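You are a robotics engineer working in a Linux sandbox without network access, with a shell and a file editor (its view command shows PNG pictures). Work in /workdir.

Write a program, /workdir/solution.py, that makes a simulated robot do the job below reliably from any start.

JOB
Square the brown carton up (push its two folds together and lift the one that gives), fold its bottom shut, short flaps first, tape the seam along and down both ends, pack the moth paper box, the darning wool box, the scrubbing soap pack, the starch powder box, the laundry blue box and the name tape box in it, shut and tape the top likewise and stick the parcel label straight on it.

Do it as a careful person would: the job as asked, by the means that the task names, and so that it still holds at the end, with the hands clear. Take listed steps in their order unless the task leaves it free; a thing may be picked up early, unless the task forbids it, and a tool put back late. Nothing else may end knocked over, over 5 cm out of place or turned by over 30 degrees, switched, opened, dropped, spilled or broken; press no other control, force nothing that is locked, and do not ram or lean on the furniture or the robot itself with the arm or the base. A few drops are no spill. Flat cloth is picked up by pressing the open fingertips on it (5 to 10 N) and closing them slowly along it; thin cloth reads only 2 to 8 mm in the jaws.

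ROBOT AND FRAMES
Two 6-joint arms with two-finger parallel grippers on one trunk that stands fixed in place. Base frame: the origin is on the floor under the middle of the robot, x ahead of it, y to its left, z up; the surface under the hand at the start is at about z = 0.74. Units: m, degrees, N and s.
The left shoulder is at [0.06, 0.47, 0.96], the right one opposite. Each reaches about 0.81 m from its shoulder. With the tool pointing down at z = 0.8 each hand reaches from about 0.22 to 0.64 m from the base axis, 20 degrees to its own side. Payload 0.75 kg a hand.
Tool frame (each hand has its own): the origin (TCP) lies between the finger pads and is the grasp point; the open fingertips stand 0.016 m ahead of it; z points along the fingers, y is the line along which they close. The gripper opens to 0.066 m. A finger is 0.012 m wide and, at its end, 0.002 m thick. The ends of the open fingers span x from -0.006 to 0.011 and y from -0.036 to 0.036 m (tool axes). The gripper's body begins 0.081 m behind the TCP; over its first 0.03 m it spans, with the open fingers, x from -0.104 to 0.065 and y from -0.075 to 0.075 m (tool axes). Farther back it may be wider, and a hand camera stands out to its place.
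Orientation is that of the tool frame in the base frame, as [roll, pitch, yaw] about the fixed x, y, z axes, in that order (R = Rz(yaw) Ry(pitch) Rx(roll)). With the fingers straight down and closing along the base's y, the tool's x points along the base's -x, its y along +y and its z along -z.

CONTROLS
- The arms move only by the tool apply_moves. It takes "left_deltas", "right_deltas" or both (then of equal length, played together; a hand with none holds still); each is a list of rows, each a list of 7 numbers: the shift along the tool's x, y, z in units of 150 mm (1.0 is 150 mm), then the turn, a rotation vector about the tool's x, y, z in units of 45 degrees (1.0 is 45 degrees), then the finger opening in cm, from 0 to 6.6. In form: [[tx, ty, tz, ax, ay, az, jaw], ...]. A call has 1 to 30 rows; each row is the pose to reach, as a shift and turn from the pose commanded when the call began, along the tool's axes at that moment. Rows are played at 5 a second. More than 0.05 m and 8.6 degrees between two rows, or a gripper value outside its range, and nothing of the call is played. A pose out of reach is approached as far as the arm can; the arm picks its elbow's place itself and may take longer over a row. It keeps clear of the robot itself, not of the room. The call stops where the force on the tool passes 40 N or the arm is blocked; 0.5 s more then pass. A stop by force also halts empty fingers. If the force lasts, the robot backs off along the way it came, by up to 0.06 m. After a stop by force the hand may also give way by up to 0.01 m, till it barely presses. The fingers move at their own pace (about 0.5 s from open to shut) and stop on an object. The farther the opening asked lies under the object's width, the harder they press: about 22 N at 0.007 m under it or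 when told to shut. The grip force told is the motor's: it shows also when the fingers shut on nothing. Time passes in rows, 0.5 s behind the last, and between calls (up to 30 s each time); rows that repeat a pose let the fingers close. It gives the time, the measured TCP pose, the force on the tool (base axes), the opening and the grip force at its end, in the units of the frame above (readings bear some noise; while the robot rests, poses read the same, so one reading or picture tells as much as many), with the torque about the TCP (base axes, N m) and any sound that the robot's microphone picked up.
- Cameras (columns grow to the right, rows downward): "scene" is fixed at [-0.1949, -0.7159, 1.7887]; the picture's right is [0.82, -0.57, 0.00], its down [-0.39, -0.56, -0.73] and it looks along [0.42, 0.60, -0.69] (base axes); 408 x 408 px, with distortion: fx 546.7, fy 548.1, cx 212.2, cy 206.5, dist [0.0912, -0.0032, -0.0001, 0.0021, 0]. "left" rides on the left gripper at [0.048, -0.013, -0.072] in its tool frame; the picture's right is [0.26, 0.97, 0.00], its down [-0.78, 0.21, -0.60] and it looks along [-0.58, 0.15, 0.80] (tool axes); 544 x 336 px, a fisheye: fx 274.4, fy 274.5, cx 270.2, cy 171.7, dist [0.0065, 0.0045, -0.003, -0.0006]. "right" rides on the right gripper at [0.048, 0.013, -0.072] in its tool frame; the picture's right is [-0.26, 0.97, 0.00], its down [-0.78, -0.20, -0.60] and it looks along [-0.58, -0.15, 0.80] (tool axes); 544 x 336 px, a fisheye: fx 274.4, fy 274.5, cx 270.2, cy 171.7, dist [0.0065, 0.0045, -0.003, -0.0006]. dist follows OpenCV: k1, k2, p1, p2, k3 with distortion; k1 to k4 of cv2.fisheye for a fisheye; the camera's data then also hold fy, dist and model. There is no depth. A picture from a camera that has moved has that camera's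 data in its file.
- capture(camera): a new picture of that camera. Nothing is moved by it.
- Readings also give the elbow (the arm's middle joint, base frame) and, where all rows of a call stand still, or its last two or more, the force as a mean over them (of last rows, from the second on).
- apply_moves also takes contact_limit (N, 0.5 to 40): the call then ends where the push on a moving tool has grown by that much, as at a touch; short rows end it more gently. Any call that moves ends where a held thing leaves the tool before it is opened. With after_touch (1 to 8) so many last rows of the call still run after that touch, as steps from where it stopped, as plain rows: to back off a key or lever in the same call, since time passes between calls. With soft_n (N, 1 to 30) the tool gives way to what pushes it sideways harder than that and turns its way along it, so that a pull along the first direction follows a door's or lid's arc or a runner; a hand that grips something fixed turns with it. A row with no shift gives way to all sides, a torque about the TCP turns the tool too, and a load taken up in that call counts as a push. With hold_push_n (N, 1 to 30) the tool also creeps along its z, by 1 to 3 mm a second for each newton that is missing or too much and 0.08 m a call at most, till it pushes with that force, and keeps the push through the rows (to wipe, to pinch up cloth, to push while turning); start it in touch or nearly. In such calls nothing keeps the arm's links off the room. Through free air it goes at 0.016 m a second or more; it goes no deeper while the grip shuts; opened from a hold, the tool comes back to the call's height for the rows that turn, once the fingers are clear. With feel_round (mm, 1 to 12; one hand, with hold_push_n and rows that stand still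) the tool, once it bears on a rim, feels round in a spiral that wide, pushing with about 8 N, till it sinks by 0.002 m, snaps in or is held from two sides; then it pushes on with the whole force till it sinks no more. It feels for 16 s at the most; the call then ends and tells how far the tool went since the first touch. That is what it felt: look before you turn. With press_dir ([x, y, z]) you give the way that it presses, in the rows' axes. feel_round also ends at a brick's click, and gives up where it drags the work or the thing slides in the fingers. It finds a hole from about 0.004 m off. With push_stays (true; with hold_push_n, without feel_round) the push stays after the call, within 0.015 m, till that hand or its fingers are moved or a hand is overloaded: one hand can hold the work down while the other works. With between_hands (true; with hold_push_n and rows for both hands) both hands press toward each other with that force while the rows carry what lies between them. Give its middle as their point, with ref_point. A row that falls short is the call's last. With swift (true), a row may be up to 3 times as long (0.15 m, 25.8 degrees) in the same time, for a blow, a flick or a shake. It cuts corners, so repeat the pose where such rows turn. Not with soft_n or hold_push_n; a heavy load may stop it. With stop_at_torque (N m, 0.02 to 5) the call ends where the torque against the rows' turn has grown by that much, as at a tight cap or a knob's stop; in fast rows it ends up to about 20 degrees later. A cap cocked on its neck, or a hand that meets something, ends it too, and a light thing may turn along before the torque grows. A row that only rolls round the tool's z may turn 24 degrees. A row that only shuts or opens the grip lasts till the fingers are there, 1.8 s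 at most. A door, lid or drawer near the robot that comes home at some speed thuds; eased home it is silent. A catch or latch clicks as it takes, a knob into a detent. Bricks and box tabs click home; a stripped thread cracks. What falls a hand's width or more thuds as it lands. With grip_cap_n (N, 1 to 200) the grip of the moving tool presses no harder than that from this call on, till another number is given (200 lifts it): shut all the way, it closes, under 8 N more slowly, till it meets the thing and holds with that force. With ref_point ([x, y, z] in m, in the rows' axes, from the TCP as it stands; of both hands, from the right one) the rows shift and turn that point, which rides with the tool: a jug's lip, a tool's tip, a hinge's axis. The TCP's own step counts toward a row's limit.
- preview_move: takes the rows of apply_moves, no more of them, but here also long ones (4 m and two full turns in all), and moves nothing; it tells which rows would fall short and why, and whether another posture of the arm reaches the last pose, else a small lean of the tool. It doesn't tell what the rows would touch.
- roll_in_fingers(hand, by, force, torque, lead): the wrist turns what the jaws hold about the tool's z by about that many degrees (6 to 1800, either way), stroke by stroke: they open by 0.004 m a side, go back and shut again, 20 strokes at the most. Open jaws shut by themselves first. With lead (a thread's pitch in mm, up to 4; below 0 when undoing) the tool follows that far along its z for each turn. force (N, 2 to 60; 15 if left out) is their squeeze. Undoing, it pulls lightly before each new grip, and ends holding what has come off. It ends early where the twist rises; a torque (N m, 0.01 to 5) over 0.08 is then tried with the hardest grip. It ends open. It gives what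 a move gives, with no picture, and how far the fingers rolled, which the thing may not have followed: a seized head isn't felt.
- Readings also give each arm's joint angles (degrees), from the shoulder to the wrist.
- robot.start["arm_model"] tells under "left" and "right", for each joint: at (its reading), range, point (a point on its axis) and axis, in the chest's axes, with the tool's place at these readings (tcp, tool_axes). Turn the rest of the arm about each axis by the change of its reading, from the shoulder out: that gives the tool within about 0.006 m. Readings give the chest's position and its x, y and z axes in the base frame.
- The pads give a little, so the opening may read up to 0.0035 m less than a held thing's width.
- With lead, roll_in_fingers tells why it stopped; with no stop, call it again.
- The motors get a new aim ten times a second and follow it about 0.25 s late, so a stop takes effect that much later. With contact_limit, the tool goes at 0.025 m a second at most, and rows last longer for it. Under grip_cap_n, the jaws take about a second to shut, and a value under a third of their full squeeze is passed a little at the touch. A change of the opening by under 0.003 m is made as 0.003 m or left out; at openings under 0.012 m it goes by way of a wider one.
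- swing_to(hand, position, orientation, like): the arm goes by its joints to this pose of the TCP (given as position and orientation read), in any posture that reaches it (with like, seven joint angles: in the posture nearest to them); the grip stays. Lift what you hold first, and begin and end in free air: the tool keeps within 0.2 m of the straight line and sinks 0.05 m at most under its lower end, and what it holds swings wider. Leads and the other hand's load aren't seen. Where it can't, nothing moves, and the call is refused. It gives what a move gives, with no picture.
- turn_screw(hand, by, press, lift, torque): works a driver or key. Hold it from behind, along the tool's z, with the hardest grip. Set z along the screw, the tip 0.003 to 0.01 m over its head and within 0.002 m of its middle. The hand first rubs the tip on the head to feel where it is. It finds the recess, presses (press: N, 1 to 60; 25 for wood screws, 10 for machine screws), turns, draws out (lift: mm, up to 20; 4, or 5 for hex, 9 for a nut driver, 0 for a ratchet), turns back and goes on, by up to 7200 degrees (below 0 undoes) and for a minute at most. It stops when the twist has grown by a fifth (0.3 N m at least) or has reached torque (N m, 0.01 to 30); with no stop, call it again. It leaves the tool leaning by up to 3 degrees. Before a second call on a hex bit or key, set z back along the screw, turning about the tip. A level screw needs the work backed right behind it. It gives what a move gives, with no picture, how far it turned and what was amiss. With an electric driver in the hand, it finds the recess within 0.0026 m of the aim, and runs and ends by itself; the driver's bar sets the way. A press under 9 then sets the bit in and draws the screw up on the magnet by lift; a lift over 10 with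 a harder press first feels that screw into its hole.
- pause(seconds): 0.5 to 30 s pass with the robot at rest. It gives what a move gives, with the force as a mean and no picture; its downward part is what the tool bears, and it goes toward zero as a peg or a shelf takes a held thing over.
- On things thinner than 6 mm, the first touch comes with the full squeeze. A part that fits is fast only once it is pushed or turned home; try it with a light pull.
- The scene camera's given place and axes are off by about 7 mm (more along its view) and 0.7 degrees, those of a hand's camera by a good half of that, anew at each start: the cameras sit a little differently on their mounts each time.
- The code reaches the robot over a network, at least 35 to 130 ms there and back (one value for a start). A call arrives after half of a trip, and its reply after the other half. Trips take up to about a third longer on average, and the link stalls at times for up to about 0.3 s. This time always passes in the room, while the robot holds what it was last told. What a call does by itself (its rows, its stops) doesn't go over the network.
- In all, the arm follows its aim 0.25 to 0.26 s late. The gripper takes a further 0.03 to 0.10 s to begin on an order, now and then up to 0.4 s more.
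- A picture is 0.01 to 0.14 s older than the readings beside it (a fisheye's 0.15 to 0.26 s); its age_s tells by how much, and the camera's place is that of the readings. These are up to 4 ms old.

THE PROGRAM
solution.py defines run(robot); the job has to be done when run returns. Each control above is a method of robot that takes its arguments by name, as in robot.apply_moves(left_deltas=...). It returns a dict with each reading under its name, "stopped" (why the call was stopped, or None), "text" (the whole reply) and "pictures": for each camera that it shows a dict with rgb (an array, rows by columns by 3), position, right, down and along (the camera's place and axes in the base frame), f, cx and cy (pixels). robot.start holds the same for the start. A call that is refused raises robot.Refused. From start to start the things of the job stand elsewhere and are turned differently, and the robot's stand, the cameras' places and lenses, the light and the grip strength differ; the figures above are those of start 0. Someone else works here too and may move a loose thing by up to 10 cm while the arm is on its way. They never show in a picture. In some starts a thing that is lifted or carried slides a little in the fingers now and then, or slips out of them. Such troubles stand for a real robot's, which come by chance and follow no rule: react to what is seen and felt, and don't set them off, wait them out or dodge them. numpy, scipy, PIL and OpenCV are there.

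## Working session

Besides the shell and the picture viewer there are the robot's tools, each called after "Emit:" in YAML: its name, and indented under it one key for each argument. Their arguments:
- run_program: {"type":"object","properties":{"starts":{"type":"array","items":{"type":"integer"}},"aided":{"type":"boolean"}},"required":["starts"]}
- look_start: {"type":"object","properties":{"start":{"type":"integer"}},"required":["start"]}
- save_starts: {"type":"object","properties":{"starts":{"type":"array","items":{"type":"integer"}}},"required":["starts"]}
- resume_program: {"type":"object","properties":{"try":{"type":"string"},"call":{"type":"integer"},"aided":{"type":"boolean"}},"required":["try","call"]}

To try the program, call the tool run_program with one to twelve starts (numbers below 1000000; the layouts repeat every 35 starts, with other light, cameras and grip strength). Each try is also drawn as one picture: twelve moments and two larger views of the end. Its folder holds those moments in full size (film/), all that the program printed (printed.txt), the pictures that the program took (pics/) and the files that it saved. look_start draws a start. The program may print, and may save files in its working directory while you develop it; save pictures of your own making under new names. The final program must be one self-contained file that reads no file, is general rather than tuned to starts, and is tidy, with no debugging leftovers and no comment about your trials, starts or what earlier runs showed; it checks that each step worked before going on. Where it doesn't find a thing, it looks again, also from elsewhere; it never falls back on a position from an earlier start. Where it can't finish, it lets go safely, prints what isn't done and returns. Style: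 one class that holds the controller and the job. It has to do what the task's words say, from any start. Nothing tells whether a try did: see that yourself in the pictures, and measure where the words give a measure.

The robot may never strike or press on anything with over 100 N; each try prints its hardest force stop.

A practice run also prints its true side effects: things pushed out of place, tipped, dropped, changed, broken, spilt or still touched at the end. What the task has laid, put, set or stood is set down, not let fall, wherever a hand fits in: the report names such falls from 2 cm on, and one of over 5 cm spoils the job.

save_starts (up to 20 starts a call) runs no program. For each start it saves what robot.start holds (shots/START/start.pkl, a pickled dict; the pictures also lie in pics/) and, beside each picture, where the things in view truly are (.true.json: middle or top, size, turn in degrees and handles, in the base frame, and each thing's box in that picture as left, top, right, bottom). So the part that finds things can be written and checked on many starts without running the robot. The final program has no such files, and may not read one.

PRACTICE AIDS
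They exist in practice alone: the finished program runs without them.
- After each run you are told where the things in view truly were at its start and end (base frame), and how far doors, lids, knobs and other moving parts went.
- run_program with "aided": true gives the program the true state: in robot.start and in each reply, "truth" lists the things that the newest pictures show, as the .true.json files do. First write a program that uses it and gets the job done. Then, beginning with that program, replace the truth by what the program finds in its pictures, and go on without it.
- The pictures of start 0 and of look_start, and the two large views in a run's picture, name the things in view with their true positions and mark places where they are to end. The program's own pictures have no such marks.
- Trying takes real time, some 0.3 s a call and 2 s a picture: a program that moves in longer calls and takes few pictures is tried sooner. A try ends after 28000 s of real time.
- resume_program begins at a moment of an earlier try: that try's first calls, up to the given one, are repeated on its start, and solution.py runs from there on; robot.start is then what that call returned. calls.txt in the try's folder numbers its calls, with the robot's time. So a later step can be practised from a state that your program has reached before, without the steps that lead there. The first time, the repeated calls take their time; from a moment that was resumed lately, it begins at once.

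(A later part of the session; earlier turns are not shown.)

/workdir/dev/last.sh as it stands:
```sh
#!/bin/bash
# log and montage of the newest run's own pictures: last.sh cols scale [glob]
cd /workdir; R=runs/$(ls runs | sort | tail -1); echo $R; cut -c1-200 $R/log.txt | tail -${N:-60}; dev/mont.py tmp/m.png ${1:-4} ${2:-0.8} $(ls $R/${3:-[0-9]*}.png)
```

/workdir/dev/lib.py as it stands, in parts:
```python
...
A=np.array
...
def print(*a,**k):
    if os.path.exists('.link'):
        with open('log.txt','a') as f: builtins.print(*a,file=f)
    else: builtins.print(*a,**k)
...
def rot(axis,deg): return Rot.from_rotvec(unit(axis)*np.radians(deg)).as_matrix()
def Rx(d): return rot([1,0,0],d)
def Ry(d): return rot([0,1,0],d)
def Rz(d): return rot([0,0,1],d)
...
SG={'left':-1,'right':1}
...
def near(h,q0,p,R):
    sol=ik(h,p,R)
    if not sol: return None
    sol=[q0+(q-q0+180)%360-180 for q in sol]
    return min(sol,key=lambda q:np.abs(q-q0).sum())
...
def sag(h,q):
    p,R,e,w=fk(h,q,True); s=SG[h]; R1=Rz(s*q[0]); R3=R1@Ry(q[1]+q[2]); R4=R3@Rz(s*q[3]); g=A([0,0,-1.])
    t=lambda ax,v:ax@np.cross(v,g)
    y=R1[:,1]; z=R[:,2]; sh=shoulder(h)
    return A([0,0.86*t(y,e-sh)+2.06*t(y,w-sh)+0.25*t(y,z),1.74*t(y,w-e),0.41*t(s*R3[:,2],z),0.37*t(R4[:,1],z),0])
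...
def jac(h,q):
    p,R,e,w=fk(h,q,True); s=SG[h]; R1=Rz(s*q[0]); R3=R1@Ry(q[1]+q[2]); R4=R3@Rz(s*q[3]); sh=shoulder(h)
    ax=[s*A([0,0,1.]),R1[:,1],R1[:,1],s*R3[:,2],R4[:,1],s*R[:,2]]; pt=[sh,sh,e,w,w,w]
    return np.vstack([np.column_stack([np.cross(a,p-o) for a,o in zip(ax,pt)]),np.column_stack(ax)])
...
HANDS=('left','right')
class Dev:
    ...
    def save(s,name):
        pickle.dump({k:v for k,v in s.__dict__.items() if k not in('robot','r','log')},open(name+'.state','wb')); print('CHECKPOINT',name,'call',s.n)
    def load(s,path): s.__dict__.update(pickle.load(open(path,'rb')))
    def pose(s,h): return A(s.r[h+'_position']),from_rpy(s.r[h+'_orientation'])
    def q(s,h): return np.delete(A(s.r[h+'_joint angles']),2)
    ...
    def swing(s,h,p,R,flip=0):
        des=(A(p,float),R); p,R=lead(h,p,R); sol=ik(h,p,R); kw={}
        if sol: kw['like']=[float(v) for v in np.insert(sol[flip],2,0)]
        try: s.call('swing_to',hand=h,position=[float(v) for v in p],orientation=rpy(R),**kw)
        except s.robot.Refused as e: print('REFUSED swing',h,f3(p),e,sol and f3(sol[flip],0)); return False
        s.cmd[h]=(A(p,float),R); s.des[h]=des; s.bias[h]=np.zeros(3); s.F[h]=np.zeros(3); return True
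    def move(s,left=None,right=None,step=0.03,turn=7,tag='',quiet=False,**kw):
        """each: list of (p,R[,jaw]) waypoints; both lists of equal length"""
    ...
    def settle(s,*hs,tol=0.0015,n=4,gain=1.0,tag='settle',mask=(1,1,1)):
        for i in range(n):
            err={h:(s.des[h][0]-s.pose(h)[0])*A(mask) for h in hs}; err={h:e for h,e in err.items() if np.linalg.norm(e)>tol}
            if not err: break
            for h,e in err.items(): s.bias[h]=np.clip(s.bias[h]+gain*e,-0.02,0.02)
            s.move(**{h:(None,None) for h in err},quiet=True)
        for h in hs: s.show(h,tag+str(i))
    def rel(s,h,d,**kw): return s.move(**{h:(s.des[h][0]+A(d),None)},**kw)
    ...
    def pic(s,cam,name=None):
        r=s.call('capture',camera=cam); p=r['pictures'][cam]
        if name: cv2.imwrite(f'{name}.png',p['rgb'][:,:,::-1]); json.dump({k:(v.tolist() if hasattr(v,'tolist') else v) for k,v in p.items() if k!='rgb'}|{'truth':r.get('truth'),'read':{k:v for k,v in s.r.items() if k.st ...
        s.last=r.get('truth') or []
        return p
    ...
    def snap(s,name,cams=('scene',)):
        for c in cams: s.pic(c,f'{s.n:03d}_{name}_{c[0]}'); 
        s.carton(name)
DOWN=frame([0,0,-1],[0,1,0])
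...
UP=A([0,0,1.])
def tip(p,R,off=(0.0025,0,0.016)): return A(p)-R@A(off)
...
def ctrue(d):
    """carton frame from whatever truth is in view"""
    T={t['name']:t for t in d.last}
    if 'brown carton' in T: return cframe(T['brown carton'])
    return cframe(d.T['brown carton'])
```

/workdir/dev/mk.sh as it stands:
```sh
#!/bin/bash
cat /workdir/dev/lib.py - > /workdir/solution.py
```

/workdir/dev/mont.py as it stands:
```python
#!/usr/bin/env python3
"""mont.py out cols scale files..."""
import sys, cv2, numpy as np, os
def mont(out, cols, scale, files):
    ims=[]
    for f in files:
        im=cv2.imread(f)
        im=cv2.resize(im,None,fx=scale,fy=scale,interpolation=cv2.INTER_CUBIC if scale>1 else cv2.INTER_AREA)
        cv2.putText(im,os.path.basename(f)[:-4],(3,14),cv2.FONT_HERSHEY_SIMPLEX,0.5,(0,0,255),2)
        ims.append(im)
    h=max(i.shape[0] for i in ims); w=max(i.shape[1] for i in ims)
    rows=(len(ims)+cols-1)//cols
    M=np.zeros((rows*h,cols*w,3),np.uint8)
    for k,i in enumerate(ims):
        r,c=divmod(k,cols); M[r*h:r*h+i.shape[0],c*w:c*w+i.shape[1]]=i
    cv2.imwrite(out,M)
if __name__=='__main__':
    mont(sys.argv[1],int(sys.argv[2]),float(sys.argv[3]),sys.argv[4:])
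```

```bash
cd /workdir; for r in $(ls runs | tail -2); do echo $r; grep -E "RESULT|WARN|>>| T " runs/$r/log.txt | cut -c1-200; done
```

```text
025_start22
RESULT -0.075 5 fork ['F10: ang 2.0 dz 29 f[1 1 -2] ', 'F20: ang 2.0 dz 31 f[1 1 -2] ']
RESULT -0.075 5 c5 ['F10: ang 2.0 dz 26 f[1 -0 -3] ', 'F20: ang 2.0 dz 30 f[0 -0 -2] ']
RESULT -0.075 5 c30 ['F10: ang 2.0 dz 32 f[2 2 -3] ', 'F20: ang 2.0 dz 36 f[0 1 -2] ']
   T  C[0.413 0.084 0.742] yaw-88.0 tilt0 babo=0 bawa=178 frbo=0 in[0.369 0.083 0.828] y-88 lebo=0 leto=0 lewa=2
RESULT -0.075 28 fork ['F10: ang 2.0 dz 26 f[0 -2 -3] ', 'F20: ang 2.0 dz 27 f[1 -10 -3] ']
RESULT -0.075 28 c5 ['F10: ang 2.0 dz 26 f[2 -1 -3] ', 'F20: ang 2.0 dz 31 f[0 -1 -2] ']
RESULT -0.075 28 c30 ['F10: ang 2.0 dz 30 f[2 1 -2] ', 'F20: ang 2.0 dz 31 f[1 0 -2] ']
   T  C[0.401 0.064 0.742] yaw-87.0 tilt0 babo=0 bawa=178 frbo=1 in[0.356 0.061 0.828] y-87 lebo=-1 leto=0 lewa=2
RESULT -0.01 5 fork ['F10: ang 2.0 dz 26 f[1 -4 -2] ', 'F20: ang 2.0 dz 27 f[2 -12 -2] ']
RESULT -0.01 5 c5 ['F10: ang 2.0 dz 24 f[3 -4 -2] ', 'F20: ang 2.5 dz 23 f[3 -14 -3] ']
RESULT -0.01 5 c30 ['F10: ang 2.0 dz 31 f[2 -2 -3] ', 'F20: ang 8.9 dz 31 f[1 -10 -2] ']
   T  C[0.398 0.066 0.742] yaw-88.0 tilt0 bawa=178 frbo=1 frto=0 in[0.353 0.065 0.828] y-88 lebo=-1 leto=0 lewa=2
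RESULT -0.01 28 fork ['F10: ang 2.0 dz 25 f[1 -5 -2] ', 'F20: ang 2.0 dz 26 f[1 -13 -2] ']
RESULT -0.01 28 c5 ['F10: ang 2.0 dz 27 f[0 -0 -2] ', 'F20: ang 2.0 dz 30 f[0 1 -2] ']
RESULT -0.01 28 c30 ['F10: ang 2.0 dz 29 f[3 1 -3] ', 'F20: ang 2.0 dz 30 f[1 -2 -2] ']
   T  C[0.319 0.062 0.742] yaw-81.0 tilt0 bato=0 frto=-0 in[0.275 0.055 0.829] y-81 lebo=-1 leto=0 lewa=2
025_start5
RESULT -0.075 5 fork ['F10: ang 2.0 dz 25 f[2 -6 -2] ', 'F20: ang 2.0 dz 25 f[4 -14 -1] ']
RESULT -0.075 5 c5 ['F10: ang 2.0 dz 25 f[1 -5 -3] ', 'F20: ang 2.0 dz 27 f[4 -15 -1] ']
RESULT -0.075 5 c30 ['F10: ang 2.0 dz 31 f[4 -3 -4] ', 'F20: ang 2.0 dz 31 f[4 -11 -2] ']
   T  C[0.405 0.084 0.742] yaw-80.0 tilt0 babo=-1 bawa=178 frbo=-0 frto=0 in[0.361 0.076 0.829] y-80 lebo=0 leto=0 lewa=2
RESULT -0.075 28 fork ['F10: ang 2.0 dz 25 f[1 -4 -4] ', 'F20: ang 10.6 dz 26 f[3 -11 -2] ']
RESULT -0.075 28 c5 ['F10: ang 2.0 dz 23 f[1 -1 -2] ', 'F20: ang 4.1 dz 23 f[2 -9 -2] ']
RESULT -0.075 28 c30 ['F10: ang 2.0 dz 26 f[1 -2 -3] ', 'F20: ang 9.4 dz 26 f[3 -11 -1] ']
   T  C[0.404 0.095 0.742] yaw-81.0 tilt0 babo=-1 bawa=178 frbo=-1 frto=0 in[0.360 0.088 0.829] y-81 lebo=-1 leto=-0 lewa=2
RESULT -0.01 5 fork ['F10: ang 2.0 dz 25 f[2 -5 -2] ', 'F20: ang 2.0 dz 24 f[3 -15 -2] ']
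RESULT -0.01 5 c5 ['F10: ang 2.0 dz 23 f[3 -6 -2] ', 'F20: ang 10.0 dz 22 f[3 -15 -1] ']
RESULT -0.01 5 c30 ['F10: ang 2.0 dz 21 f[2 -5 -3] ', 'F20: ang 9.4 dz 24 f[3 -14 -2] ']
   T  C[0.406 0.099 0.742] yaw-81.0 tilt0 babo=-1 bawa=178 frbo=0 frto=0 in[0.362 0.092 0.828] y-81 lebo=-1 leto=-0 lewa=2
RESULT -0.01 28 fork ['F10: ang 2.0 dz 20 f[1 -4 -2] ', 'F20: ang 2.0 dz 21 f[4 -11 -2] ']
RESULT -0.01 28 c5 ['F10: ang 2.0 dz 21 f[3 -5 -2] ', 'F20: ang 2.1 dz 21 f[4 -12 -2] ']
RESULT -0.01 28 c30 ['F10: ang 2.0 dz 22 f[2 -5 -4] ', 'F20: ang 9.4 dz 24 f[4 -12 -2] ']
   T  C[0.403 0.114 0.742] yaw-82.0 tilt0 babo=-1 bawa=178 frbo=0 frto=0 in[0.359 0.108 0.828] y-82 lebo=-1 leto=-0 lewa=2
```

```bash
cd /workdir
cat >> dev/lib.py <<'E'
def touch(d,h,depth=0.03,lim=5,dirn=(0,0,-1)):
    st=d.move(**{h:(d.des[h][0]+A(dirn)*depth,None)},step=0.004,contact_limit=lim,tag='touch')
    return d.pose(h)[0] if st else None
def square(d,zone=-0.02,h=0.0095,F=20,shift=0.08):
    c,s,e,Y=ctrue(d); RL=Y@Rx(-26)@Rz(-90)@DOWN; RR=Y@Rx(8)@DOWN; oL=(-0.003,0,0.016); oR=(0.0025,-0.033,0.016)
    L=c-0.12*s+zone*e; R=c+0.29*s+zone*e
    d.move(left=(None,None,0),quiet=True)
    d.swing('right',tip(R+0.012*s+0.1*UP,RR,oR),RR); d.swing('left',tip(L-0.012*s+0.1*UP,RL,oL),RL)
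    d.move(left=(tip(L-0.012*s+0.025*UP,RL,oL),RL),right=(tip(R+0.012*s+0.02*UP,RR,oR),RR),quiet=True); d.settle('left','right',tol=0.002,n=2,mask=(1,1,0))
    pl=touch(d,'left',0.04); pr=touch(d,'right',0.04)
    d.move(left=(pl,None,None,-UP*3),right=(pr+UP*h,None),step=0.005); d.settle('right',mask=(0,0,1),tol=0.001)
    d.move(right=(d.des['right'][0]-s*0.034,None),step=0.006)
    d.snap('a',['scene','right']); d.save('a')
    p0=d.pose('right')[0]; p0[2]=d.des['right'][0][2]
    d.move(left=(None,None,None,s*F*0.5-UP*3),right=(p0,None,None,-s*F)); p0[:2]=d.pose('right')[0][:2]
    rad=lambda t:s*np.cos(np.radians(t))+UP*np.sin(np.radians(t))
    t0=p0+RR@A(oR); tl=pl+RL@A(oL)
    arc=lambda t:t0+0.17*(rad(t)-rad(2))
    for t,f,lt,lz,sh,g,dn in [(8,F,0,-0.001,0,8,0),(14,F*.8,0,-0.001,0,8,0),(24,10,0,0.004,0,8,0),(35,6,0,0.012,0,8,1),(55,4,5,0.015,0.5,6,3),(75,3,10,0.02,1,3,4),(95,2,16,0.02,1,3,6)]:
        Rl=rot(e,-lt)@RL; Rr=Y@Rx(g)@DOWN; o=s*shift*sh
        d.move(left=(tip(tl+UP*lz+o,Rl,oL),Rl,None,s*f*0.7),right=(tip(arc(t)+o,Rr,oR),Rr,None,-s*f-UP*dn),step=0.008,turn=3); d.snap('t%d'%t)
    d.save('b')
    d.move(left=[(d.des['left'][0]-s*0.05+UP*0.03,None,None,(0,0,0)),(d.des['left'][0]-s*0.15+UP*0.2,None)],quiet=True)
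    d.move(right=[(tip(arc(t)+o,Rr,oR),Rr,None,-UP*6) for t in (105,115,122)],step=0.008); d.snap('t122')
    P=arc(122)+o
    for t in (140,155):
        P[2]=arc(t)[2]; d.move(right=(tip(P,Rr,oR),Rr,None,-UP*4),step=0.008); d.snap('t%d'%t)
    d.save('c')
    d.move(right=[(tip(P+0.17*(rad(t)-rad(155)),Rr,oR),Rr,None,(0,0,0)) for t in range(145,84,-10)],step=0.015); d.rel('right',UP*0.08+s*0.03); d.snap('e'); d.save('e')
E
dev/mk.sh <<'E'
def run(robot):
    d=Dev(robot); d.pic('scene'); square(d)
E
```

```text
(no output)
```

Emit:
run_program:
  starts: [5]
  aided: true

```text
start 5: the program ran to its end; ended at 44 s after 38 calls; force stops 0; side effects: none; picture: runs/026_start5/film.png
truly, at the start (base frame, m): brown carton middle [0.403, 0.074, 0.742], turned -79.0 degrees; moth paper box middle [0.477, 0.498, 0.752], turned 127.0 degrees; brown carton inside top [0.359, 0.066, 0.828], turned -79.0 degrees; darning wool box middle [0.687, 0.393, 0.755], turned 31.0 degrees; scrubbing soap pack middle [0.443, 0.347, 0.757], turned 75.0 degrees; starch powder box middle [0.604, 0.106, 0.759], turned -163.0 degrees; laundry blue box middle [0.366, 0.48, 0.755], turned -98.0 degrees; name tape box middle [0.585, 0.244, 0.753], turned 147.0 degrees; parcel label middle [0.446, -0.499, 0.815], turned -71.0 degrees; brown carton front bottom flap middle [0.311, 0.057, 0.742], turned to 0.0 degrees (shut 90.0, open 0.0); brown carton left bottom flap middle [0.308, 0.092, 0.749], turned to 0.0 degrees (shut 90.0, open 0.0); brown carton back bottom flap middle [0.342, -0.11, 0.752], turned to 0.0 degrees (shut 90.0, open 0.0); brown carton left wall middle [0.396, 0.109, 0.749], turned to 2.0 degrees (shut 90.0, open 0.0); brown carton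 back wall middle [0.434, -0.093, 0.752], turned to 178.0 degrees (shut 90.0, open 0.0); brown carton left top flap middle [0.485, 0.125, 0.749], turned to 0.0 degrees (shut 90.0, open 0.0); brown carton front top flap middle [0.495, 0.092, 0.742], turned to 0.0 degrees (shut 90.0, open 0.0)
truly, at the end (base frame, m): brown carton middle [0.405, 0.074, 0.742], turned -80.0 degrees; moth paper box middle [0.477, 0.498, 0.752], turned 127.0 degrees; brown carton inside top [0.361, 0.066, 0.828], turned -80.0 degrees; darning wool box middle [0.687, 0.393, 0.755], turned 31.0 degrees; scrubbing soap pack middle [0.443, 0.347, 0.757], turned 75.0 degrees; starch powder box middle [0.604, 0.106, 0.759], turned -163.0 degrees; laundry blue box middle [0.366, 0.48, 0.755], turned -98.0 degrees; name tape box middle [0.585, 0.244, 0.753], turned 147.0 degrees; parcel label middle [0.446, -0.499, 0.815], turned -71.0 degrees; brown carton back wall middle [0.433, -0.094, 0.752], turned to 178.0 degrees (shut 90.0, open 0.0); brown carton back bottom flap middle [0.341, -0.109, 0.752], turned to 0.0 degrees (shut 90.0, open 0.0); brown carton left wall middle [0.399, 0.108, 0.749], turned to 2.0 degrees (shut 90.0, open 0.0); brown carton left bottom flap middle [0.311, 0.093, 0.749], turned to 0.0 degrees (shut 90.0, open 0.0); brown carton back top flap middle [0.526, -0.078, 0.752], turned to 0.0 degrees (shut 90.0, open 0.0); brown carton left top flap middle [0.488, 0.123, 0.749], turned to 0.0 degrees (shut 90.0, open 0.0); brown carton front bottom flap middle [0.313, 0.058, 0.742], turned to 0.0 degrees (shut 90.0, open 0.0)
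truly, parts that move: brown carton front bottom flap turns from 90 (shut) to 0 (open) degrees: 0 at the start, 0 to 0 on the way, 0 at the end; brown carton left bottom flap turns from 90 (shut) to 0 (open) degrees: 0 at the start, 0 to 0 on the way, 0 at the end; brown carton back bottom flap turns from 90 (shut) to 0 (open) degrees: 0 at the start, 0 to 0 on the way, 0 at the end; brown carton left wall turns from 90 (shut) to 0 (open) degrees: 2 at the start, 2 to 2 on the way, 2 at the end; brown carton back wall turns from 90 (shut) to 0 (open) degrees: 178 at the start, 178 to 178 on the way, 178 at the end; brown carton left top flap turns from 90 (shut) to 0 (open) degrees: 0 at the start, 0 to 0 on the way, 0 at the end; brown carton front top flap turns from 90 (shut) to 0 (open) degrees: 0 at the start, 0 to 0 on the way, 0 at the end; brown carton back top flap turns from 90 (shut) to 0 (open) degrees: 0 at the start, 0 to 0 on the way, 0 at the end
```

```bash
cd /workdir; dev/last.sh 5 0.8
```

```text
runs/026_start5
6 settle1 L p[0.355 0.211 0.779] e[-1 1 1] r[-0 -0 0] F[1 -2 -1] w0.0  
6 settle1 R p[0.437 -0.196 0.784] e[-1 -0 4] r[0 -1 -0] F[2 1 0] w66.1  
7 touch L p[0.355 0.211 0.755] e[0 0 0] r[0 0 0] F[0 -1 -1] w0.0 stopped in row 9 (left hand): the force on the tool changed by as much 
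8 touch R p[0.439 -0.195 0.761] e[0 0 0] r[0 0 0] F[1 1 1] w65.8 stopped in row 9 (right hand): the force on the tool changed by as muc 
9  L p[0.356 0.211 0.755] e[1 0 0] r[-0 -0 0] F[1 -1 1] w0.0  
9  R p[0.435 -0.198 0.764] e[-4 -3 -6] r[-1 1 0] F[2 1 -1] w66.1  
10 settle1 R p[0.435 -0.198 0.770] e[-4 -3 -1] r[-1 1 0] F[2 1 -2] w66.1  
11  R p[0.431 -0.164 0.779] e[-2 -3 9] r[-0 0 0] F[-3 -2 1] w66.1  
   T a C[0.405 0.074 0.742] yaw-80.0 tilt0 babo=0 bato=0 bawa=178 frbo=0 in[0.361 0.066 0.828] y-80 lebo=0 leto=0 lewa=2
CHECKPOINT a call 13
14  L p[0.348 0.202 0.756] e[-6 -8 1] r[-1 1 -1] F[-0 1 0] w0.0  
14  R p[0.399 -0.119 0.782] e[-32 45 11] r[3 1 3] F[1 0 -1] w66.1  
15  L p[0.347 0.197 0.757] e[-7 -13 4] r[-1 0 -1] F[-1 1 0] w0.0  
15  R p[0.362 -0.081 0.793] e[-38 37 5] r[2 2 4] F[0 -0 -2] w66.1  
   T t8 C[0.405 0.074 0.742] yaw-80.0 tilt0 babo=0 bato=0 bawa=178 frbo=0 in[0.361 0.066 0.828] y-80 lebo=0 leto=0 lewa=2
17  L p[0.347 0.196 0.758] e[-7 -14 4] r[-1 -0 -1] F[-1 0 0] w0.0  
17  R p[0.364 -0.082 0.808] e[-35 33 2] r[2 2 3] F[0 -1 -2] w66.1  
   T t14 C[0.405 0.074 0.742] yaw-80.0 tilt0 babo=0 bato=0 bawa=178 frbo=0 in[0.361 0.066 0.828] y-80 lebo=0 leto=0 lewa=2
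19  L p[0.349 0.203 0.757] e[-6 -8 -2] r[-0 0 -1] F[-0 -1 -2] w0.0  
19  R p[0.372 -0.085 0.834] e[-25 20 0] r[1 2 2] F[0 -0 -1] w66.1  
   T t24 C[0.405 0.074 0.742] yaw-80.0 tilt0 babo=0 bato=0 bawa=178 frbo=0 in[0.361 0.066 0.828] y-80 lebo=0 leto=0 lewa=2
21  L p[0.352 0.204 0.764] e[-3 -7 -3] r[-0 0 -1] F[2 -1 -3] w0.0  
21  R p[0.380 -0.081 0.858] e[-14 9 -4] r[-0 2 1] F[1 -0 -2] w66.1  
   T t35 C[0.405 0.074 0.742] yaw-80.0 tilt0 babo=0 bato=0 bawa=178 frbo=0 in[0.361 0.066 0.828] y-80 lebo=0 leto=0 lewa=2
23  L p[0.360 0.173 0.772] e[-2 0 3] r[0 -0 0] F[-1 1 2] w0.0  
23  R p[0.383 -0.083 0.896] e[-10 4 -7] r[-1 2 1] F[-0 -0 -2] w66.1  
   T t55 C[0.405 0.074 0.742] yaw-80.0 tilt0 babo=0 bawa=178 frbo=0 frto=0 in[0.361 0.066 0.828] y-80 lebo=0 leto=0 lewa=2
25  L p[0.367 0.135 0.776] e[-2 0 3] r[-0 0 -0] F[-2 1 1] w0.0  
25  R p[0.383 -0.070 0.931] e[-7 3 5] r[0 1 1] F[-2 -4 -1] w66.1  
   T t75 C[0.405 0.074 0.742] yaw-80.0 tilt0 babo=0 bawa=178 frbo=0 frto=0 in[0.361 0.066 0.828] y-80 lebo=0 leto=0 lewa=2
27  L p[0.369 0.131 0.778] e[0 -5 6] r[-1 -0 -1] F[0 0 1] w0.0  
27  R p[0.374 -0.015 0.934] e[-5 -0 2] r[-1 1 1] F[-2 -5 -0] w66.1  
   T t95 C[0.405 0.074 0.742] yaw-80.0 tilt0 babo=0 bawa=178 frbo=0 frto=0 in[0.361 0.066 0.828] y-80 lebo=0 leto=0 lewa=2
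CHECKPOINT b call 28
IK WARN right  None
   >> ['right hand out of reach, approached as far as the arm can: row 8 (row 8: the arm is stretched; short by 0.009 m and 0.0 degrees)']
30  R p[0.369 0.028 0.912] e[4 -30 6] r[-1 1 0] F[-1 -2 -0] w66.1  
   T t122 C[0.405 0.074 0.742] yaw-80.0 tilt0 babo=0 bawa=178 frbo=0 frto=0 in[0.361 0.066 0.828] y-80 lebo=0 leto=0 lewa=2
IK WARN right  None
32  R p[0.367 0.026 0.861] e[3 -33 -10] r[-3 2 -0] F[5 7 -0] w66.1  
   T t140 C[0.405 0.074 0.742] yaw-80.0 tilt0 babo=0 bawa=178 frbo=0 frto=0 in[0.361 0.066 0.828] y-80 lebo=0 leto=0 lewa=2
IK WARN right  None
34  R p[0.367 0.026 0.829] e[2 -33 -5] r[-2 2 -0] F[4 5 -0] w66.1  
   T t155 C[0.405 0.074 0.742] yaw-80.0 tilt0 babo=0 bawa=178 frbo=0 frto=0 in[0.361 0.066 0.828] y-80 lebo=0 leto=0 lewa=2
CHECKPOINT c call 35
36  R p[0.401 -0.132 0.945] e[4 -25 13] r[-1 1 0] F[3 4 0] w66.1  
37  R p[0.406 -0.162 1.021] e[3 -25 9] r[-1 2 0] F[-0 0 -2] w66.1  
   T e C[0.405 0.074 0.742] yaw-80.0 tilt0 babo=0 bato=0 bawa=178 frbo=0 in[0.361 0.066 0.828] y-80 lebo=0 leto=0 lewa=2
CHECKPOINT e call 38
```

View /workdir/tmp/m.png

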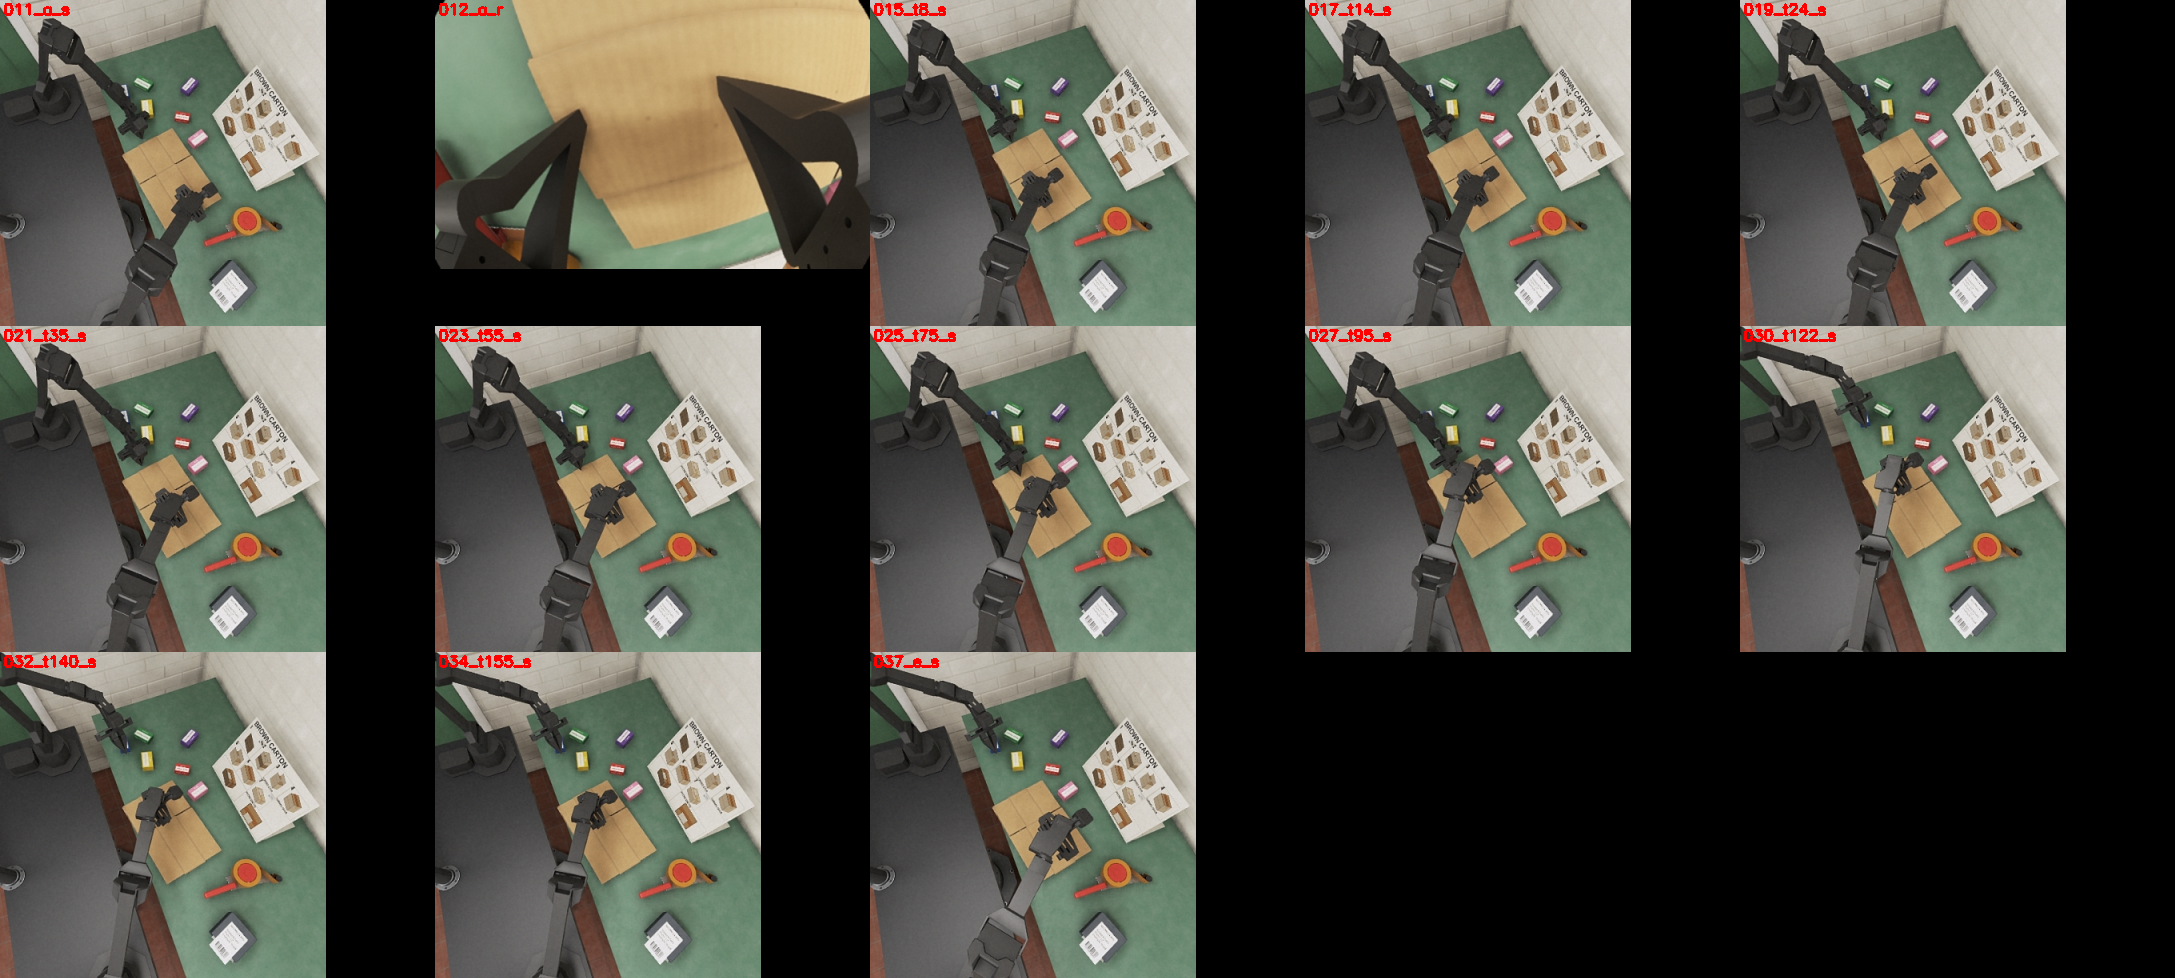

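```bash
cd /workdir
dev/mk.sh <<'E'
def run(robot):
    d=Dev(robot); rng=np.random.default_rng(1); rec=[]
    for (x,y,z,tilt,yaw,pitch) in [(0.35,0.35,1.0,0,0,0),(0.42,0.2,1.02,25,0,0),(0.55,0.35,1.0,0,40,-20),(0.3,0.5,0.98,0,-40,0),(0.45,0.16,1.1,50,0,-30),(0.38,0.16,1.0,10,-60,0),(0.5,0.3,1.15,0,0,-60)]:
        B={}
        for h in HANDS:
            s=-SG[h]; B[h]=(A([x,s*y,z]),Rx(-s*tilt)@Ry(pitch)@Rz(s*yaw)@DOWN)
            d.swing(h,*B[h])
        for k in range(14):
            w={h:(B[h][0]+rng.uniform(-.025,.025,3),rot(rng.normal(size=3),rng.uniform(3,10))@B[h][1]) for h in HANDS}
            c0=dict(d.cmd); q0={h:d.q(h) for h in HANDS}
            st=d.move(**w,quiet=True,step=0.03 if k%2 else 0.01)
            if not st: rec.append((c0,dict(d.cmd),q0,{k:v for k,v in d.r.items() if k.startswith(('left_','right_'))}))
    pickle.dump(rec,open('rec.pkl','wb'))
E
```

```text
(no output)
```

Emit:
run_program:
  starts: [5,22,36]
  aided: true

```text
start 5: the program ran to its end; ended at 151 s after 112 calls; force stops 0; side effects: none; picture: runs/027_start5/film.png
truly, at the start (base frame, m): brown carton middle [0.403, 0.074, 0.742], turned -79.0 degrees; moth paper box middle [0.477, 0.498, 0.752], turned 127.0 degrees; brown carton inside top [0.359, 0.066, 0.828], turned -79.0 degrees; darning wool box middle [0.687, 0.393, 0.755], turned 31.0 degrees; scrubbing soap pack middle [0.443, 0.347, 0.757], turned 75.0 degrees; starch powder box middle [0.604, 0.106, 0.759], turned -163.0 degrees; laundry blue box middle [0.366, 0.48, 0.755], turned -98.0 degrees; name tape box middle [0.585, 0.244, 0.753], turned 147.0 degrees; parcel label middle [0.446, -0.499, 0.815], turned -71.0 degrees; brown carton front bottom flap middle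 [0.311, 0.057, 0.742], turned to 0.0 degrees (shut 90.0, open 0.0); brown carton left bottom flap middle [0.308, 0.092, 0.749], turned to 0.0 degrees (shut 90.0, open 0.0); brown carton back bottom flap middle [0.342, -0.11, 0.752], turned to 0.0 degrees (shut 90.0, open 0.0); brown carton left wall middle [0.396, 0.109, 0.749], turned to 2.0 degrees (shut 90.0, open 0.0); brown carton back wall middle [0.434, -0.093, 0.752], turned to 178.0 degrees (shut 90.0, open 0.0); brown carton left top flap middle [0.485, 0.125, 0.749], turned to 0.0 degrees (shut 90.0, open 0.0); brown carton front top flap middle [0.495, 0.092, 0.742], turned to 0.0 degrees (shut 90.0, open 0.0)
truly, at the end (base frame, m): brown carton middle [0.403, 0.074, 0.742], turned -79.0 degrees; moth paper box middle [0.477, 0.498, 0.752], turned 127.0 degrees; brown carton inside top [0.359, 0.066, 0.828], turned -79.0 degrees; darning wool box middle [0.687, 0.393, 0.755], turned 31.0 degrees; scrubbing soap pack middle [0.443, 0.347, 0.757], turned 75.0 degrees; starch powder box middle [0.604, 0.106, 0.759], turned -163.0 degrees; laundry blue box middle [0.366, 0.48, 0.755], turned -98.0 degrees; name tape box middle [0.585, 0.244, 0.753], turned 147.0 degrees; parcel label middle [0.446, -0.499, 0.815], turned -71.0 degrees; red tape gun middle [0.593, -0.318, 0.769], turned -2.0 degrees; label feeder middle [0.47, -0.49, 0.777], turned -71.0 degrees; brown carton left top flap middle [0.485, 0.125, 0.749], turned to 0.0 degrees (shut 90.0, open 0.0); brown carton left wall middle [0.396, 0.109, 0.749], turned to 2.0 degrees (shut 90.0, open 0.0)
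truly, parts that move: brown carton front bottom flap turns from 90 (shut) to 0 (open) degrees: 0 at the start, 0 to 0 on the way, 0 at the end; brown carton left bottom flap turns from 90 (shut) to 0 (open) degrees: 0 at the start, 0 to 0 on the way, 0 at the end; brown carton back bottom flap turns from 90 (shut) to 0 (open) degrees: 0 at the start, 0 to 0 on the way, 0 at the end; brown carton left wall turns from 90 (shut) to 0 (open) degrees: 2 at the start, 2 to 2 on the way, 2 at the end; brown carton back wall turns from 90 (shut) to 0 (open) degrees: 178 at the start, 178 to 178 on the way, 178 at the end; brown carton left top flap turns from 90 (shut) to 0 (open) degrees: 0 at the start, 0 to 0 on the way, 0 at the end; brown carton front top flap turns from 90 (shut) to 0 (open) degrees: 0 at the start, 0 to 0 on the way, 0 at the end; brown carton back top flap turns from 90 (shut) to 0 (open) degrees: 0 at the start, 0 to 0 on the way, 0 at the end

start 22: the program ran to its end; ended at 147 s after 112 calls; force stops 0; side effects: none; picture: runs/027_start22/film.png
truly, at the start (base frame, m): brown carton middle [0.393, 0.11, 0.742], turned -84.0 degrees; moth paper box middle [0.629, 0.399, 0.752], turned -114.0 degrees; brown carton inside top [0.349, 0.106, 0.828], turned -84.0 degrees; darning wool box middle [0.343, 0.349, 0.755], turned 153.0 degrees; scrubbing soap pack middle [0.455, 0.317, 0.757], turned 58.0 degrees; starch powder box middle [0.459, 0.475, 0.759], turned -84.0 degrees; laundry blue box middle [0.596, 0.5, 0.755], turned -176.0 degrees; name tape box middle [0.641, 0.158, 0.753], turned -128.0 degrees; parcel label middle [0.501, -0.456, 0.815], turned -89.0 degrees; brown carton back bottom flap middle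 [0.318, -0.068, 0.752], turned to 0.0 degrees (shut 90.0, open 0.0); brown carton front bottom flap middle [0.3, 0.101, 0.742], turned to 0.0 degrees (shut 90.0, open 0.0); brown carton left bottom flap middle [0.3, 0.136, 0.749], turned to 0.0 degrees (shut 90.0, open 0.0); brown carton back wall middle [0.411, -0.059, 0.752], turned to 178.0 degrees (shut 90.0, open 0.0); brown carton left wall middle [0.39, 0.145, 0.749], turned to 2.0 degrees (shut 90.0, open 0.0); brown carton back top flap middle [0.504, -0.049, 0.752], turned to 0.0 degrees (shut 90.0, open 0.0); brown carton front top flap middle [0.487, 0.12, 0.742], turned to 0.0 degrees (shut 90.0, open 0.0)
truly, at the end (base frame, m): brown carton middle [0.393, 0.11, 0.742], turned -84.0 degrees; moth paper box middle [0.629, 0.399, 0.752], turned -114.0 degrees; brown carton inside top [0.349, 0.106, 0.828], turned -84.0 degrees; darning wool box middle [0.343, 0.349, 0.755], turned 153.0 degrees; scrubbing soap pack middle [0.455, 0.317, 0.757], turned 58.0 degrees; starch powder box middle [0.459, 0.475, 0.759], turned -84.0 degrees; laundry blue box middle [0.596, 0.5, 0.755], turned -176.0 degrees; name tape box middle [0.641, 0.158, 0.753], turned -128.0 degrees; parcel label middle [0.501, -0.456, 0.815], turned -89.0 degrees; red tape gun middle [0.507, -0.286, 0.769], turned -1.0 degrees; label feeder middle [0.527, -0.455, 0.777], turned -89.0 degrees; brown carton left top flap middle [0.479, 0.155, 0.749], turned to 0.0 degrees (shut 90.0, open 0.0); brown carton left wall middle [0.39, 0.145, 0.749], turned to 2.0 degrees (shut 90.0, open 0.0); brown carton front top flap middle [0.487, 0.12, 0.742], turned to 0.0 degrees (shut 90.0, open 0.0)
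truly, parts that move: brown carton back bottom flap turns from 90 (shut) to 0 (open) degrees: 0 at the start, 0 to 0 on the way, 0 at the end; brown carton front bottom flap turns from 90 (shut) to 0 (open) degrees: 0 at the start, 0 to 0 on the way, 0 at the end; brown carton left bottom flap turns from 90 (shut) to 0 (open) degrees: 0 at the start, 0 to 0 on the way, 0 at the end; brown carton back wall turns from 90 (shut) to 0 (open) degrees: 178 at the start, 178 to 178 on the way, 178 at the end; brown carton left wall turns from 90 (shut) to 0 (open) degrees: 2 at the start, 2 to 2 on the way, 2 at the end; brown carton back top flap turns from 90 (shut) to 0 (open) degrees: 0 at the start, 0 to 0 on the way, 0 at the end; brown carton front top flap turns from 90 (shut) to 0 (open) degrees: 0 at the start, 0 to 0 on the way, 0 at the end; brown carton left top flap turns from 90 (shut) to 0 (open) degrees: 0 at the start, 0 to 0 on the way, 0 at the end

start 36: the program ran to its end; ended at 147 s after 112 calls; force stops 0; side effects: none; picture: runs/027_start36/film.png
truly, at the start (base frame, m): brown carton middle [0.45, 0.085, 0.742], turned -90.0 degrees; moth paper box middle [0.516, 0.488, 0.752], turned 122.0 degrees; brown carton inside top [0.405, 0.085, 0.828], turned -90.0 degrees; darning wool box middle [0.688, 0.298, 0.755], turned -20.0 degrees; scrubbing soap pack middle [0.355, 0.29, 0.757], turned 4.0 degrees; starch powder box middle [0.531, 0.26, 0.759], turned -9.0 degrees; laundry blue box middle [0.32, 0.435, 0.755], turned -121.0 degrees; name tape box middle [0.617, 0.175, 0.753], turned 85.0 degrees; parcel label middle [0.51, -0.455, 0.815], turned -90.0 degrees; brown carton back bottom flap middle [0.356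, -0.085, 0.752], turned to 0.0 degrees (shut 90.0, open 0.0); brown carton right bottom flap middle [0.36, -0.12, 0.745], turned to -0.0 degrees (shut 90.0, open 0.0); brown carton front bottom flap middle [0.356, 0.085, 0.742], turned to 0.0 degrees (shut 90.0, open 0.0); brown carton back wall middle [0.45, -0.085, 0.752], turned to 178.0 degrees (shut 90.0, open 0.0); brown carton left bottom flap middle [0.36, 0.12, 0.749], turned to 0.0 degrees (shut 90.0, open 0.0); brown carton right wall middle [0.45, -0.12, 0.745], turned to 2.0 degrees (shut 90.0, open 0.0); brown carton left wall middle [0.45, 0.12, 0.749], turned to 2.0 degrees (shut 90.0, open 0.0)
truly, at the end (base frame, m): brown carton middle [0.45, 0.085, 0.742], turned -90.0 degrees; moth paper box middle [0.516, 0.488, 0.752], turned 122.0 degrees; brown carton inside top [0.405, 0.085, 0.828], turned -90.0 degrees; darning wool box middle [0.688, 0.298, 0.755], turned -20.0 degrees; scrubbing soap pack middle [0.355, 0.29, 0.757], turned 4.0 degrees; starch powder box middle [0.531, 0.26, 0.759], turned -9.0 degrees; laundry blue box middle [0.32, 0.435, 0.755], turned -121.0 degrees; parcel label middle [0.51, -0.455, 0.815], turned -90.0 degrees; red tape gun middle [0.474, -0.297, 0.769], turned 4.0 degrees; label feeder middle [0.536, -0.455, 0.777], turned -90.0 degrees; brown carton left top flap middle [0.54, 0.12, 0.749], turned to 0.0 degrees (shut 90.0, open 0.0); brown carton left wall middle [0.45, 0.12, 0.749], turned to 2.0 degrees (shut 90.0, open 0.0); brown carton right wall middle [0.45, -0.12, 0.745], turned to 2.0 degrees (shut 90.0, open 0.0)
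truly, parts that move: brown carton back bottom flap turns from 90 (shut) to 0 (open) degrees: 0 at the start, 0 to 0 on the way, 0 at the end; brown carton right bottom flap turns from 90 (shut) to 0 (open) degrees: -0 at the start, -0 to -0 on the way, -0 at the end; brown carton front bottom flap turns from 90 (shut) to 0 (open) degrees: 0 at the start, 0 to 0 on the way, 0 at the end; brown carton back wall turns from 90 (shut) to 0 (open) degrees: 178 at the start, 178 to 178 on the way, 178 at the end; brown carton left bottom flap turns from 90 (shut) to 0 (open) degrees: 0 at the start, 0 to 0 on the way, 0 at the end; brown carton right wall turns from 90 (shut) to 0 (open) degrees: 2 at the start, 2 to 2 on the way, 2 at the end; brown carton left wall turns from 90 (shut) to 0 (open) degrees: 2 at the start, 2 to 2 on the way, 2 at the end; brown carton left top flap turns from 90 (shut) to 0 (open) degrees: 0 at the start, 0 to 0 on the way, 0 at the end
```

```bash
cd /workdir; cat > tmp/f.py <<'E'
import sys,glob; sys.path.insert(0,'/workdir/dev')
from lib import *
import matplotlib; matplotlib.use('Agg'); import matplotlib.pyplot as plt
E
python3 tmp/f.py 2>&1 | tail -1
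cat > tmp/f.py <<'E'
import sys,glob; sys.path.insert(0,'/workdir/dev')
from lib import *
for f in sorted(glob.glob('runs/027*/rec.pkl')):
    rec=pickle.load(open(f,'rb')); print(f,len(rec))
    for h in HANDS:
        E=[];D=[];S=[];T=[]
        for c0,c1,q0,r in rec:
            q=np.delete(A(r[h+'_joint angles']),2); qc=near(h,q,*c1[h]); 
            if qc is None: continue
            E.append(q-qc); D.append(q-q0[h]); S.append(sag(h,q)); T.append(-jac(h,q).T@np.r_[r[h+'_wrist_force'],r[h+'_moment']])
        E,D,S,T=map(A,(E,D,S,T)); o=''
        for j in range(6):
            m=np.abs(D[:,j])>0.8; sg=np.sign(D[m,j]); X=np.column_stack([np.ones(m.sum()),S[m,j],-sg,-sg*np.abs(S[m,j])]); b=np.linalg.lstsq(X,E[m,j],rcond=None)[0]
            res=E[m,j]-X@b; X2=np.column_stack([np.ones(len(E)),S[:,j],T[:,j]]); k=np.linalg.lstsq(X2,E[:,j],rcond=None)[0]
            print(f'  {h[0]} j{j+1} off {b[0]:5.2f} sag x{b[1]:5.2f} fr {b[2]:5.2f}+{b[3]:5.2f}*|sag|  res {res.std():.2f} (mean|sag| {np.abs(S[:,j]).mean():.2f}) | K {-57.3/k[2]:.0f} sag x{k[1]:.2f} off {k[0]:.2f} res {(E[:,j]-X2@k).std():.2f}')
E
python3 tmp/f.py
```

```text
ModuleNotFoundError: No module named 'matplotlib'
runs/027_start22/rec.pkl 98
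  l j1 off  0.03 sag x 0.00 fr  0.31+ 0.00*|sag|  res 0.14 (mean|sag| 0.00) | K 119 sag x0.00 off 0.03 res 0.30
  l j2 off  0.08 sag x 0.99 fr  0.21+ 0.40*|sag|  res 0.12 (mean|sag| 0.85) | K 1116 sag x0.72 off 0.26 res 0.52
  l j3 off -3.95 sag x 8.68 fr  1.70+-2.31*|sag|  res 0.20 (mean|sag| 0.51) | K 110 sag x5.42 off -2.30 res 0.27
  l j4 off -0.00 sag x 1.25 fr  0.21+ 1.14*|sag|  res 0.23 (mean|sag| 0.09) | K -85 sag x1.93 off -0.01 res 0.36
  l j5 off -0.03 sag x 1.55 fr  0.17+ 0.07*|sag|  res 0.20 (mean|sag| 0.09) | K -331 sag x1.77 off -0.06 res 0.24
  l j6 off -0.01 sag x 0.00 fr  0.37+ 0.00*|sag|  res 0.28 (mean|sag| 0.00) | K 9 sag x0.00 off 0.00 res 0.38
  r j1 off -0.02 sag x 0.00 fr  0.25+ 0.00*|sag|  res 0.15 (mean|sag| 0.00) | K 200 sag x0.00 off -0.02 res 0.27
  r j2 off  0.11 sag x 0.95 fr  0.23+ 0.47*|sag|  res 0.14 (mean|sag| 0.86) | K 1497 sag x0.81 off 0.15 res 0.61
  r j3 off  1.01 sag x-0.92 fr  1.01+-0.90*|sag|  res 0.21 (mean|sag| 0.51) | K 104 sag x2.16 off -0.58 res 0.24
  r j4 off  0.09 sag x 1.26 fr  0.20+ 0.73*|sag|  res 0.26 (mean|sag| 0.08) | K -366 sag x1.67 off 0.11 res 0.34
  r j5 off  0.01 sag x 0.66 fr  0.20+ 0.11*|sag|  res 0.23 (mean|sag| 0.10) | K -205 sag x0.92 off -0.03 res 0.26
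  r j6 off -0.13 sag x 0.00 fr  0.43+ 0.00*|sag|  res 0.31 (mean|sag| 0.00) | K 7 sag x0.00 off -0.11 res 0.39
runs/027_start36/rec.pkl 98
  l j1 off  0.03 sag x 0.00 fr  0.26+ 0.00*|sag|  res 0.18 (mean|sag| 0.00) | K 159 sag x0.00 off 0.00 res 0.30
  l j2 off  0.25 sag x 0.78 fr  0.30+ 0.39*|sag|  res 0.18 (mean|sag| 0.85) | K -307 sag x0.44 off 0.50 res 0.59
  l j3 off -5.33 sag x11.54 fr  1.77+-2.27*|sag|  res 0.29 (mean|sag| 0.51) | K 104 sag x7.87 off -3.49 res 0.33
  l j4 off -0.04 sag x 1.42 fr  0.19+ 1.12*|sag|  res 0.25 (mean|sag| 0.09) | K -72 sag x2.00 off -0.04 res 0.36
  l j5 off -0.09 sag x 1.48 fr  0.20+ 0.41*|sag|  res 0.28 (mean|sag| 0.09) | K -261 sag x1.78 off -0.12 res 0.34
  l j6 off -0.03 sag x 0.00 fr  0.41+ 0.00*|sag|  res 0.32 (mean|sag| 0.00) | K 7 sag x0.00 off -0.04 res 0.39
  r j1 off -0.04 sag x 0.00 fr  0.31+ 0.00*|sag|  res 0.18 (mean|sag| 0.00) | K 174 sag x0.00 off -0.04 res 0.34
  r j2 off  0.08 sag x 0.98 fr  0.25+ 0.40*|sag|  res 0.15 (mean|sag| 0.86) | K -1835 sag x0.92 off 0.07 res 0.59
  r j3 off  0.60 sag x-0.08 fr -0.08+ 1.27*|sag|  res 0.27 (mean|sag| 0.51) | K 104 sag x0.93 off 0.05 res 0.27
  r j4 off  0.00 sag x 1.25 fr  0.22+ 0.35*|sag|  res 0.25 (mean|sag| 0.08) | K -130 sag x1.67 off 0.03 res 0.33
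  r j5 off -0.02 sag x 0.80 fr  0.19+ 0.08*|sag|  res 0.25 (mean|sag| 0.10) | K -248 sag x0.92 off -0.03 res 0.28
  r j6 off -0.05 sag x 0.00 fr  0.45+ 0.00*|sag|  res 0.29 (mean|sag| 0.00) | K 7 sag x0.00 off -0.12 res 0.39
runs/027_start5/rec.pkl 98
  l j1 off -0.02 sag x 0.00 fr  0.31+ 0.00*|sag|  res 0.14 (mean|sag| 0.00) | K 134 sag x0.00 off -0.02 res 0.32
  l j2 off  0.20 sag x 0.84 fr  0.15+ 0.53*|sag|  res 0.15 (mean|sag| 0.85) | K -850 sag x0.59 off 0.38 res 0.58
  l j3 off -0.87 sag x 2.71 fr -0.47+ 2.06*|sag|  res 0.19 (mean|sag| 0.51) | K 95 sag x4.53 off -1.84 res 0.24
  l j4 off -0.03 sag x 1.19 fr  0.16+ 1.31*|sag|  res 0.24 (mean|sag| 0.09) | K -60 sag x1.98 off -0.02 res 0.34
  l j5 off -0.03 sag x 1.61 fr  0.20+-0.14*|sag|  res 0.22 (mean|sag| 0.09) | K -190 sag x1.75 off -0.05 res 0.23
  l j6 off -0.04 sag x 0.00 fr  0.44+ 0.00*|sag|  res 0.30 (mean|sag| 0.00) | K 7 sag x0.00 off -0.05 res 0.38
  r j1 off -0.00 sag x 0.00 fr  0.24+ 0.00*|sag|  res 0.14 (mean|sag| 0.00) | K 170 sag x0.00 off -0.01 res 0.26
  r j2 off  0.10 sag x 1.01 fr  0.10+ 0.62*|sag|  res 0.17 (mean|sag| 0.86) | K 1076 sag x0.88 off 0.11 res 0.62
  r j3 off -2.61 sag x 6.05 fr -5.31+11.55*|sag|  res 0.22 (mean|sag| 0.51) | K 93 sag x5.03 off -2.11 res 0.27
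  r j4 off -0.06 sag x 0.78 fr  0.12+ 1.19*|sag|  res 0.27 (mean|sag| 0.08) | K -220 sag x1.21 off -0.04 res 0.32
  r j5 off  0.01 sag x 0.74 fr  0.21+ 0.01*|sag|  res 0.20 (mean|sag| 0.10) | K -209 sag x0.84 off -0.01 res 0.24
  r j6 off -0.01 sag x 0.00 fr  0.39+ 0.00*|sag|  res 0.32 (mean|sag| 0.00) | K 7 sag x0.00 off -0.05 res 0.37
```

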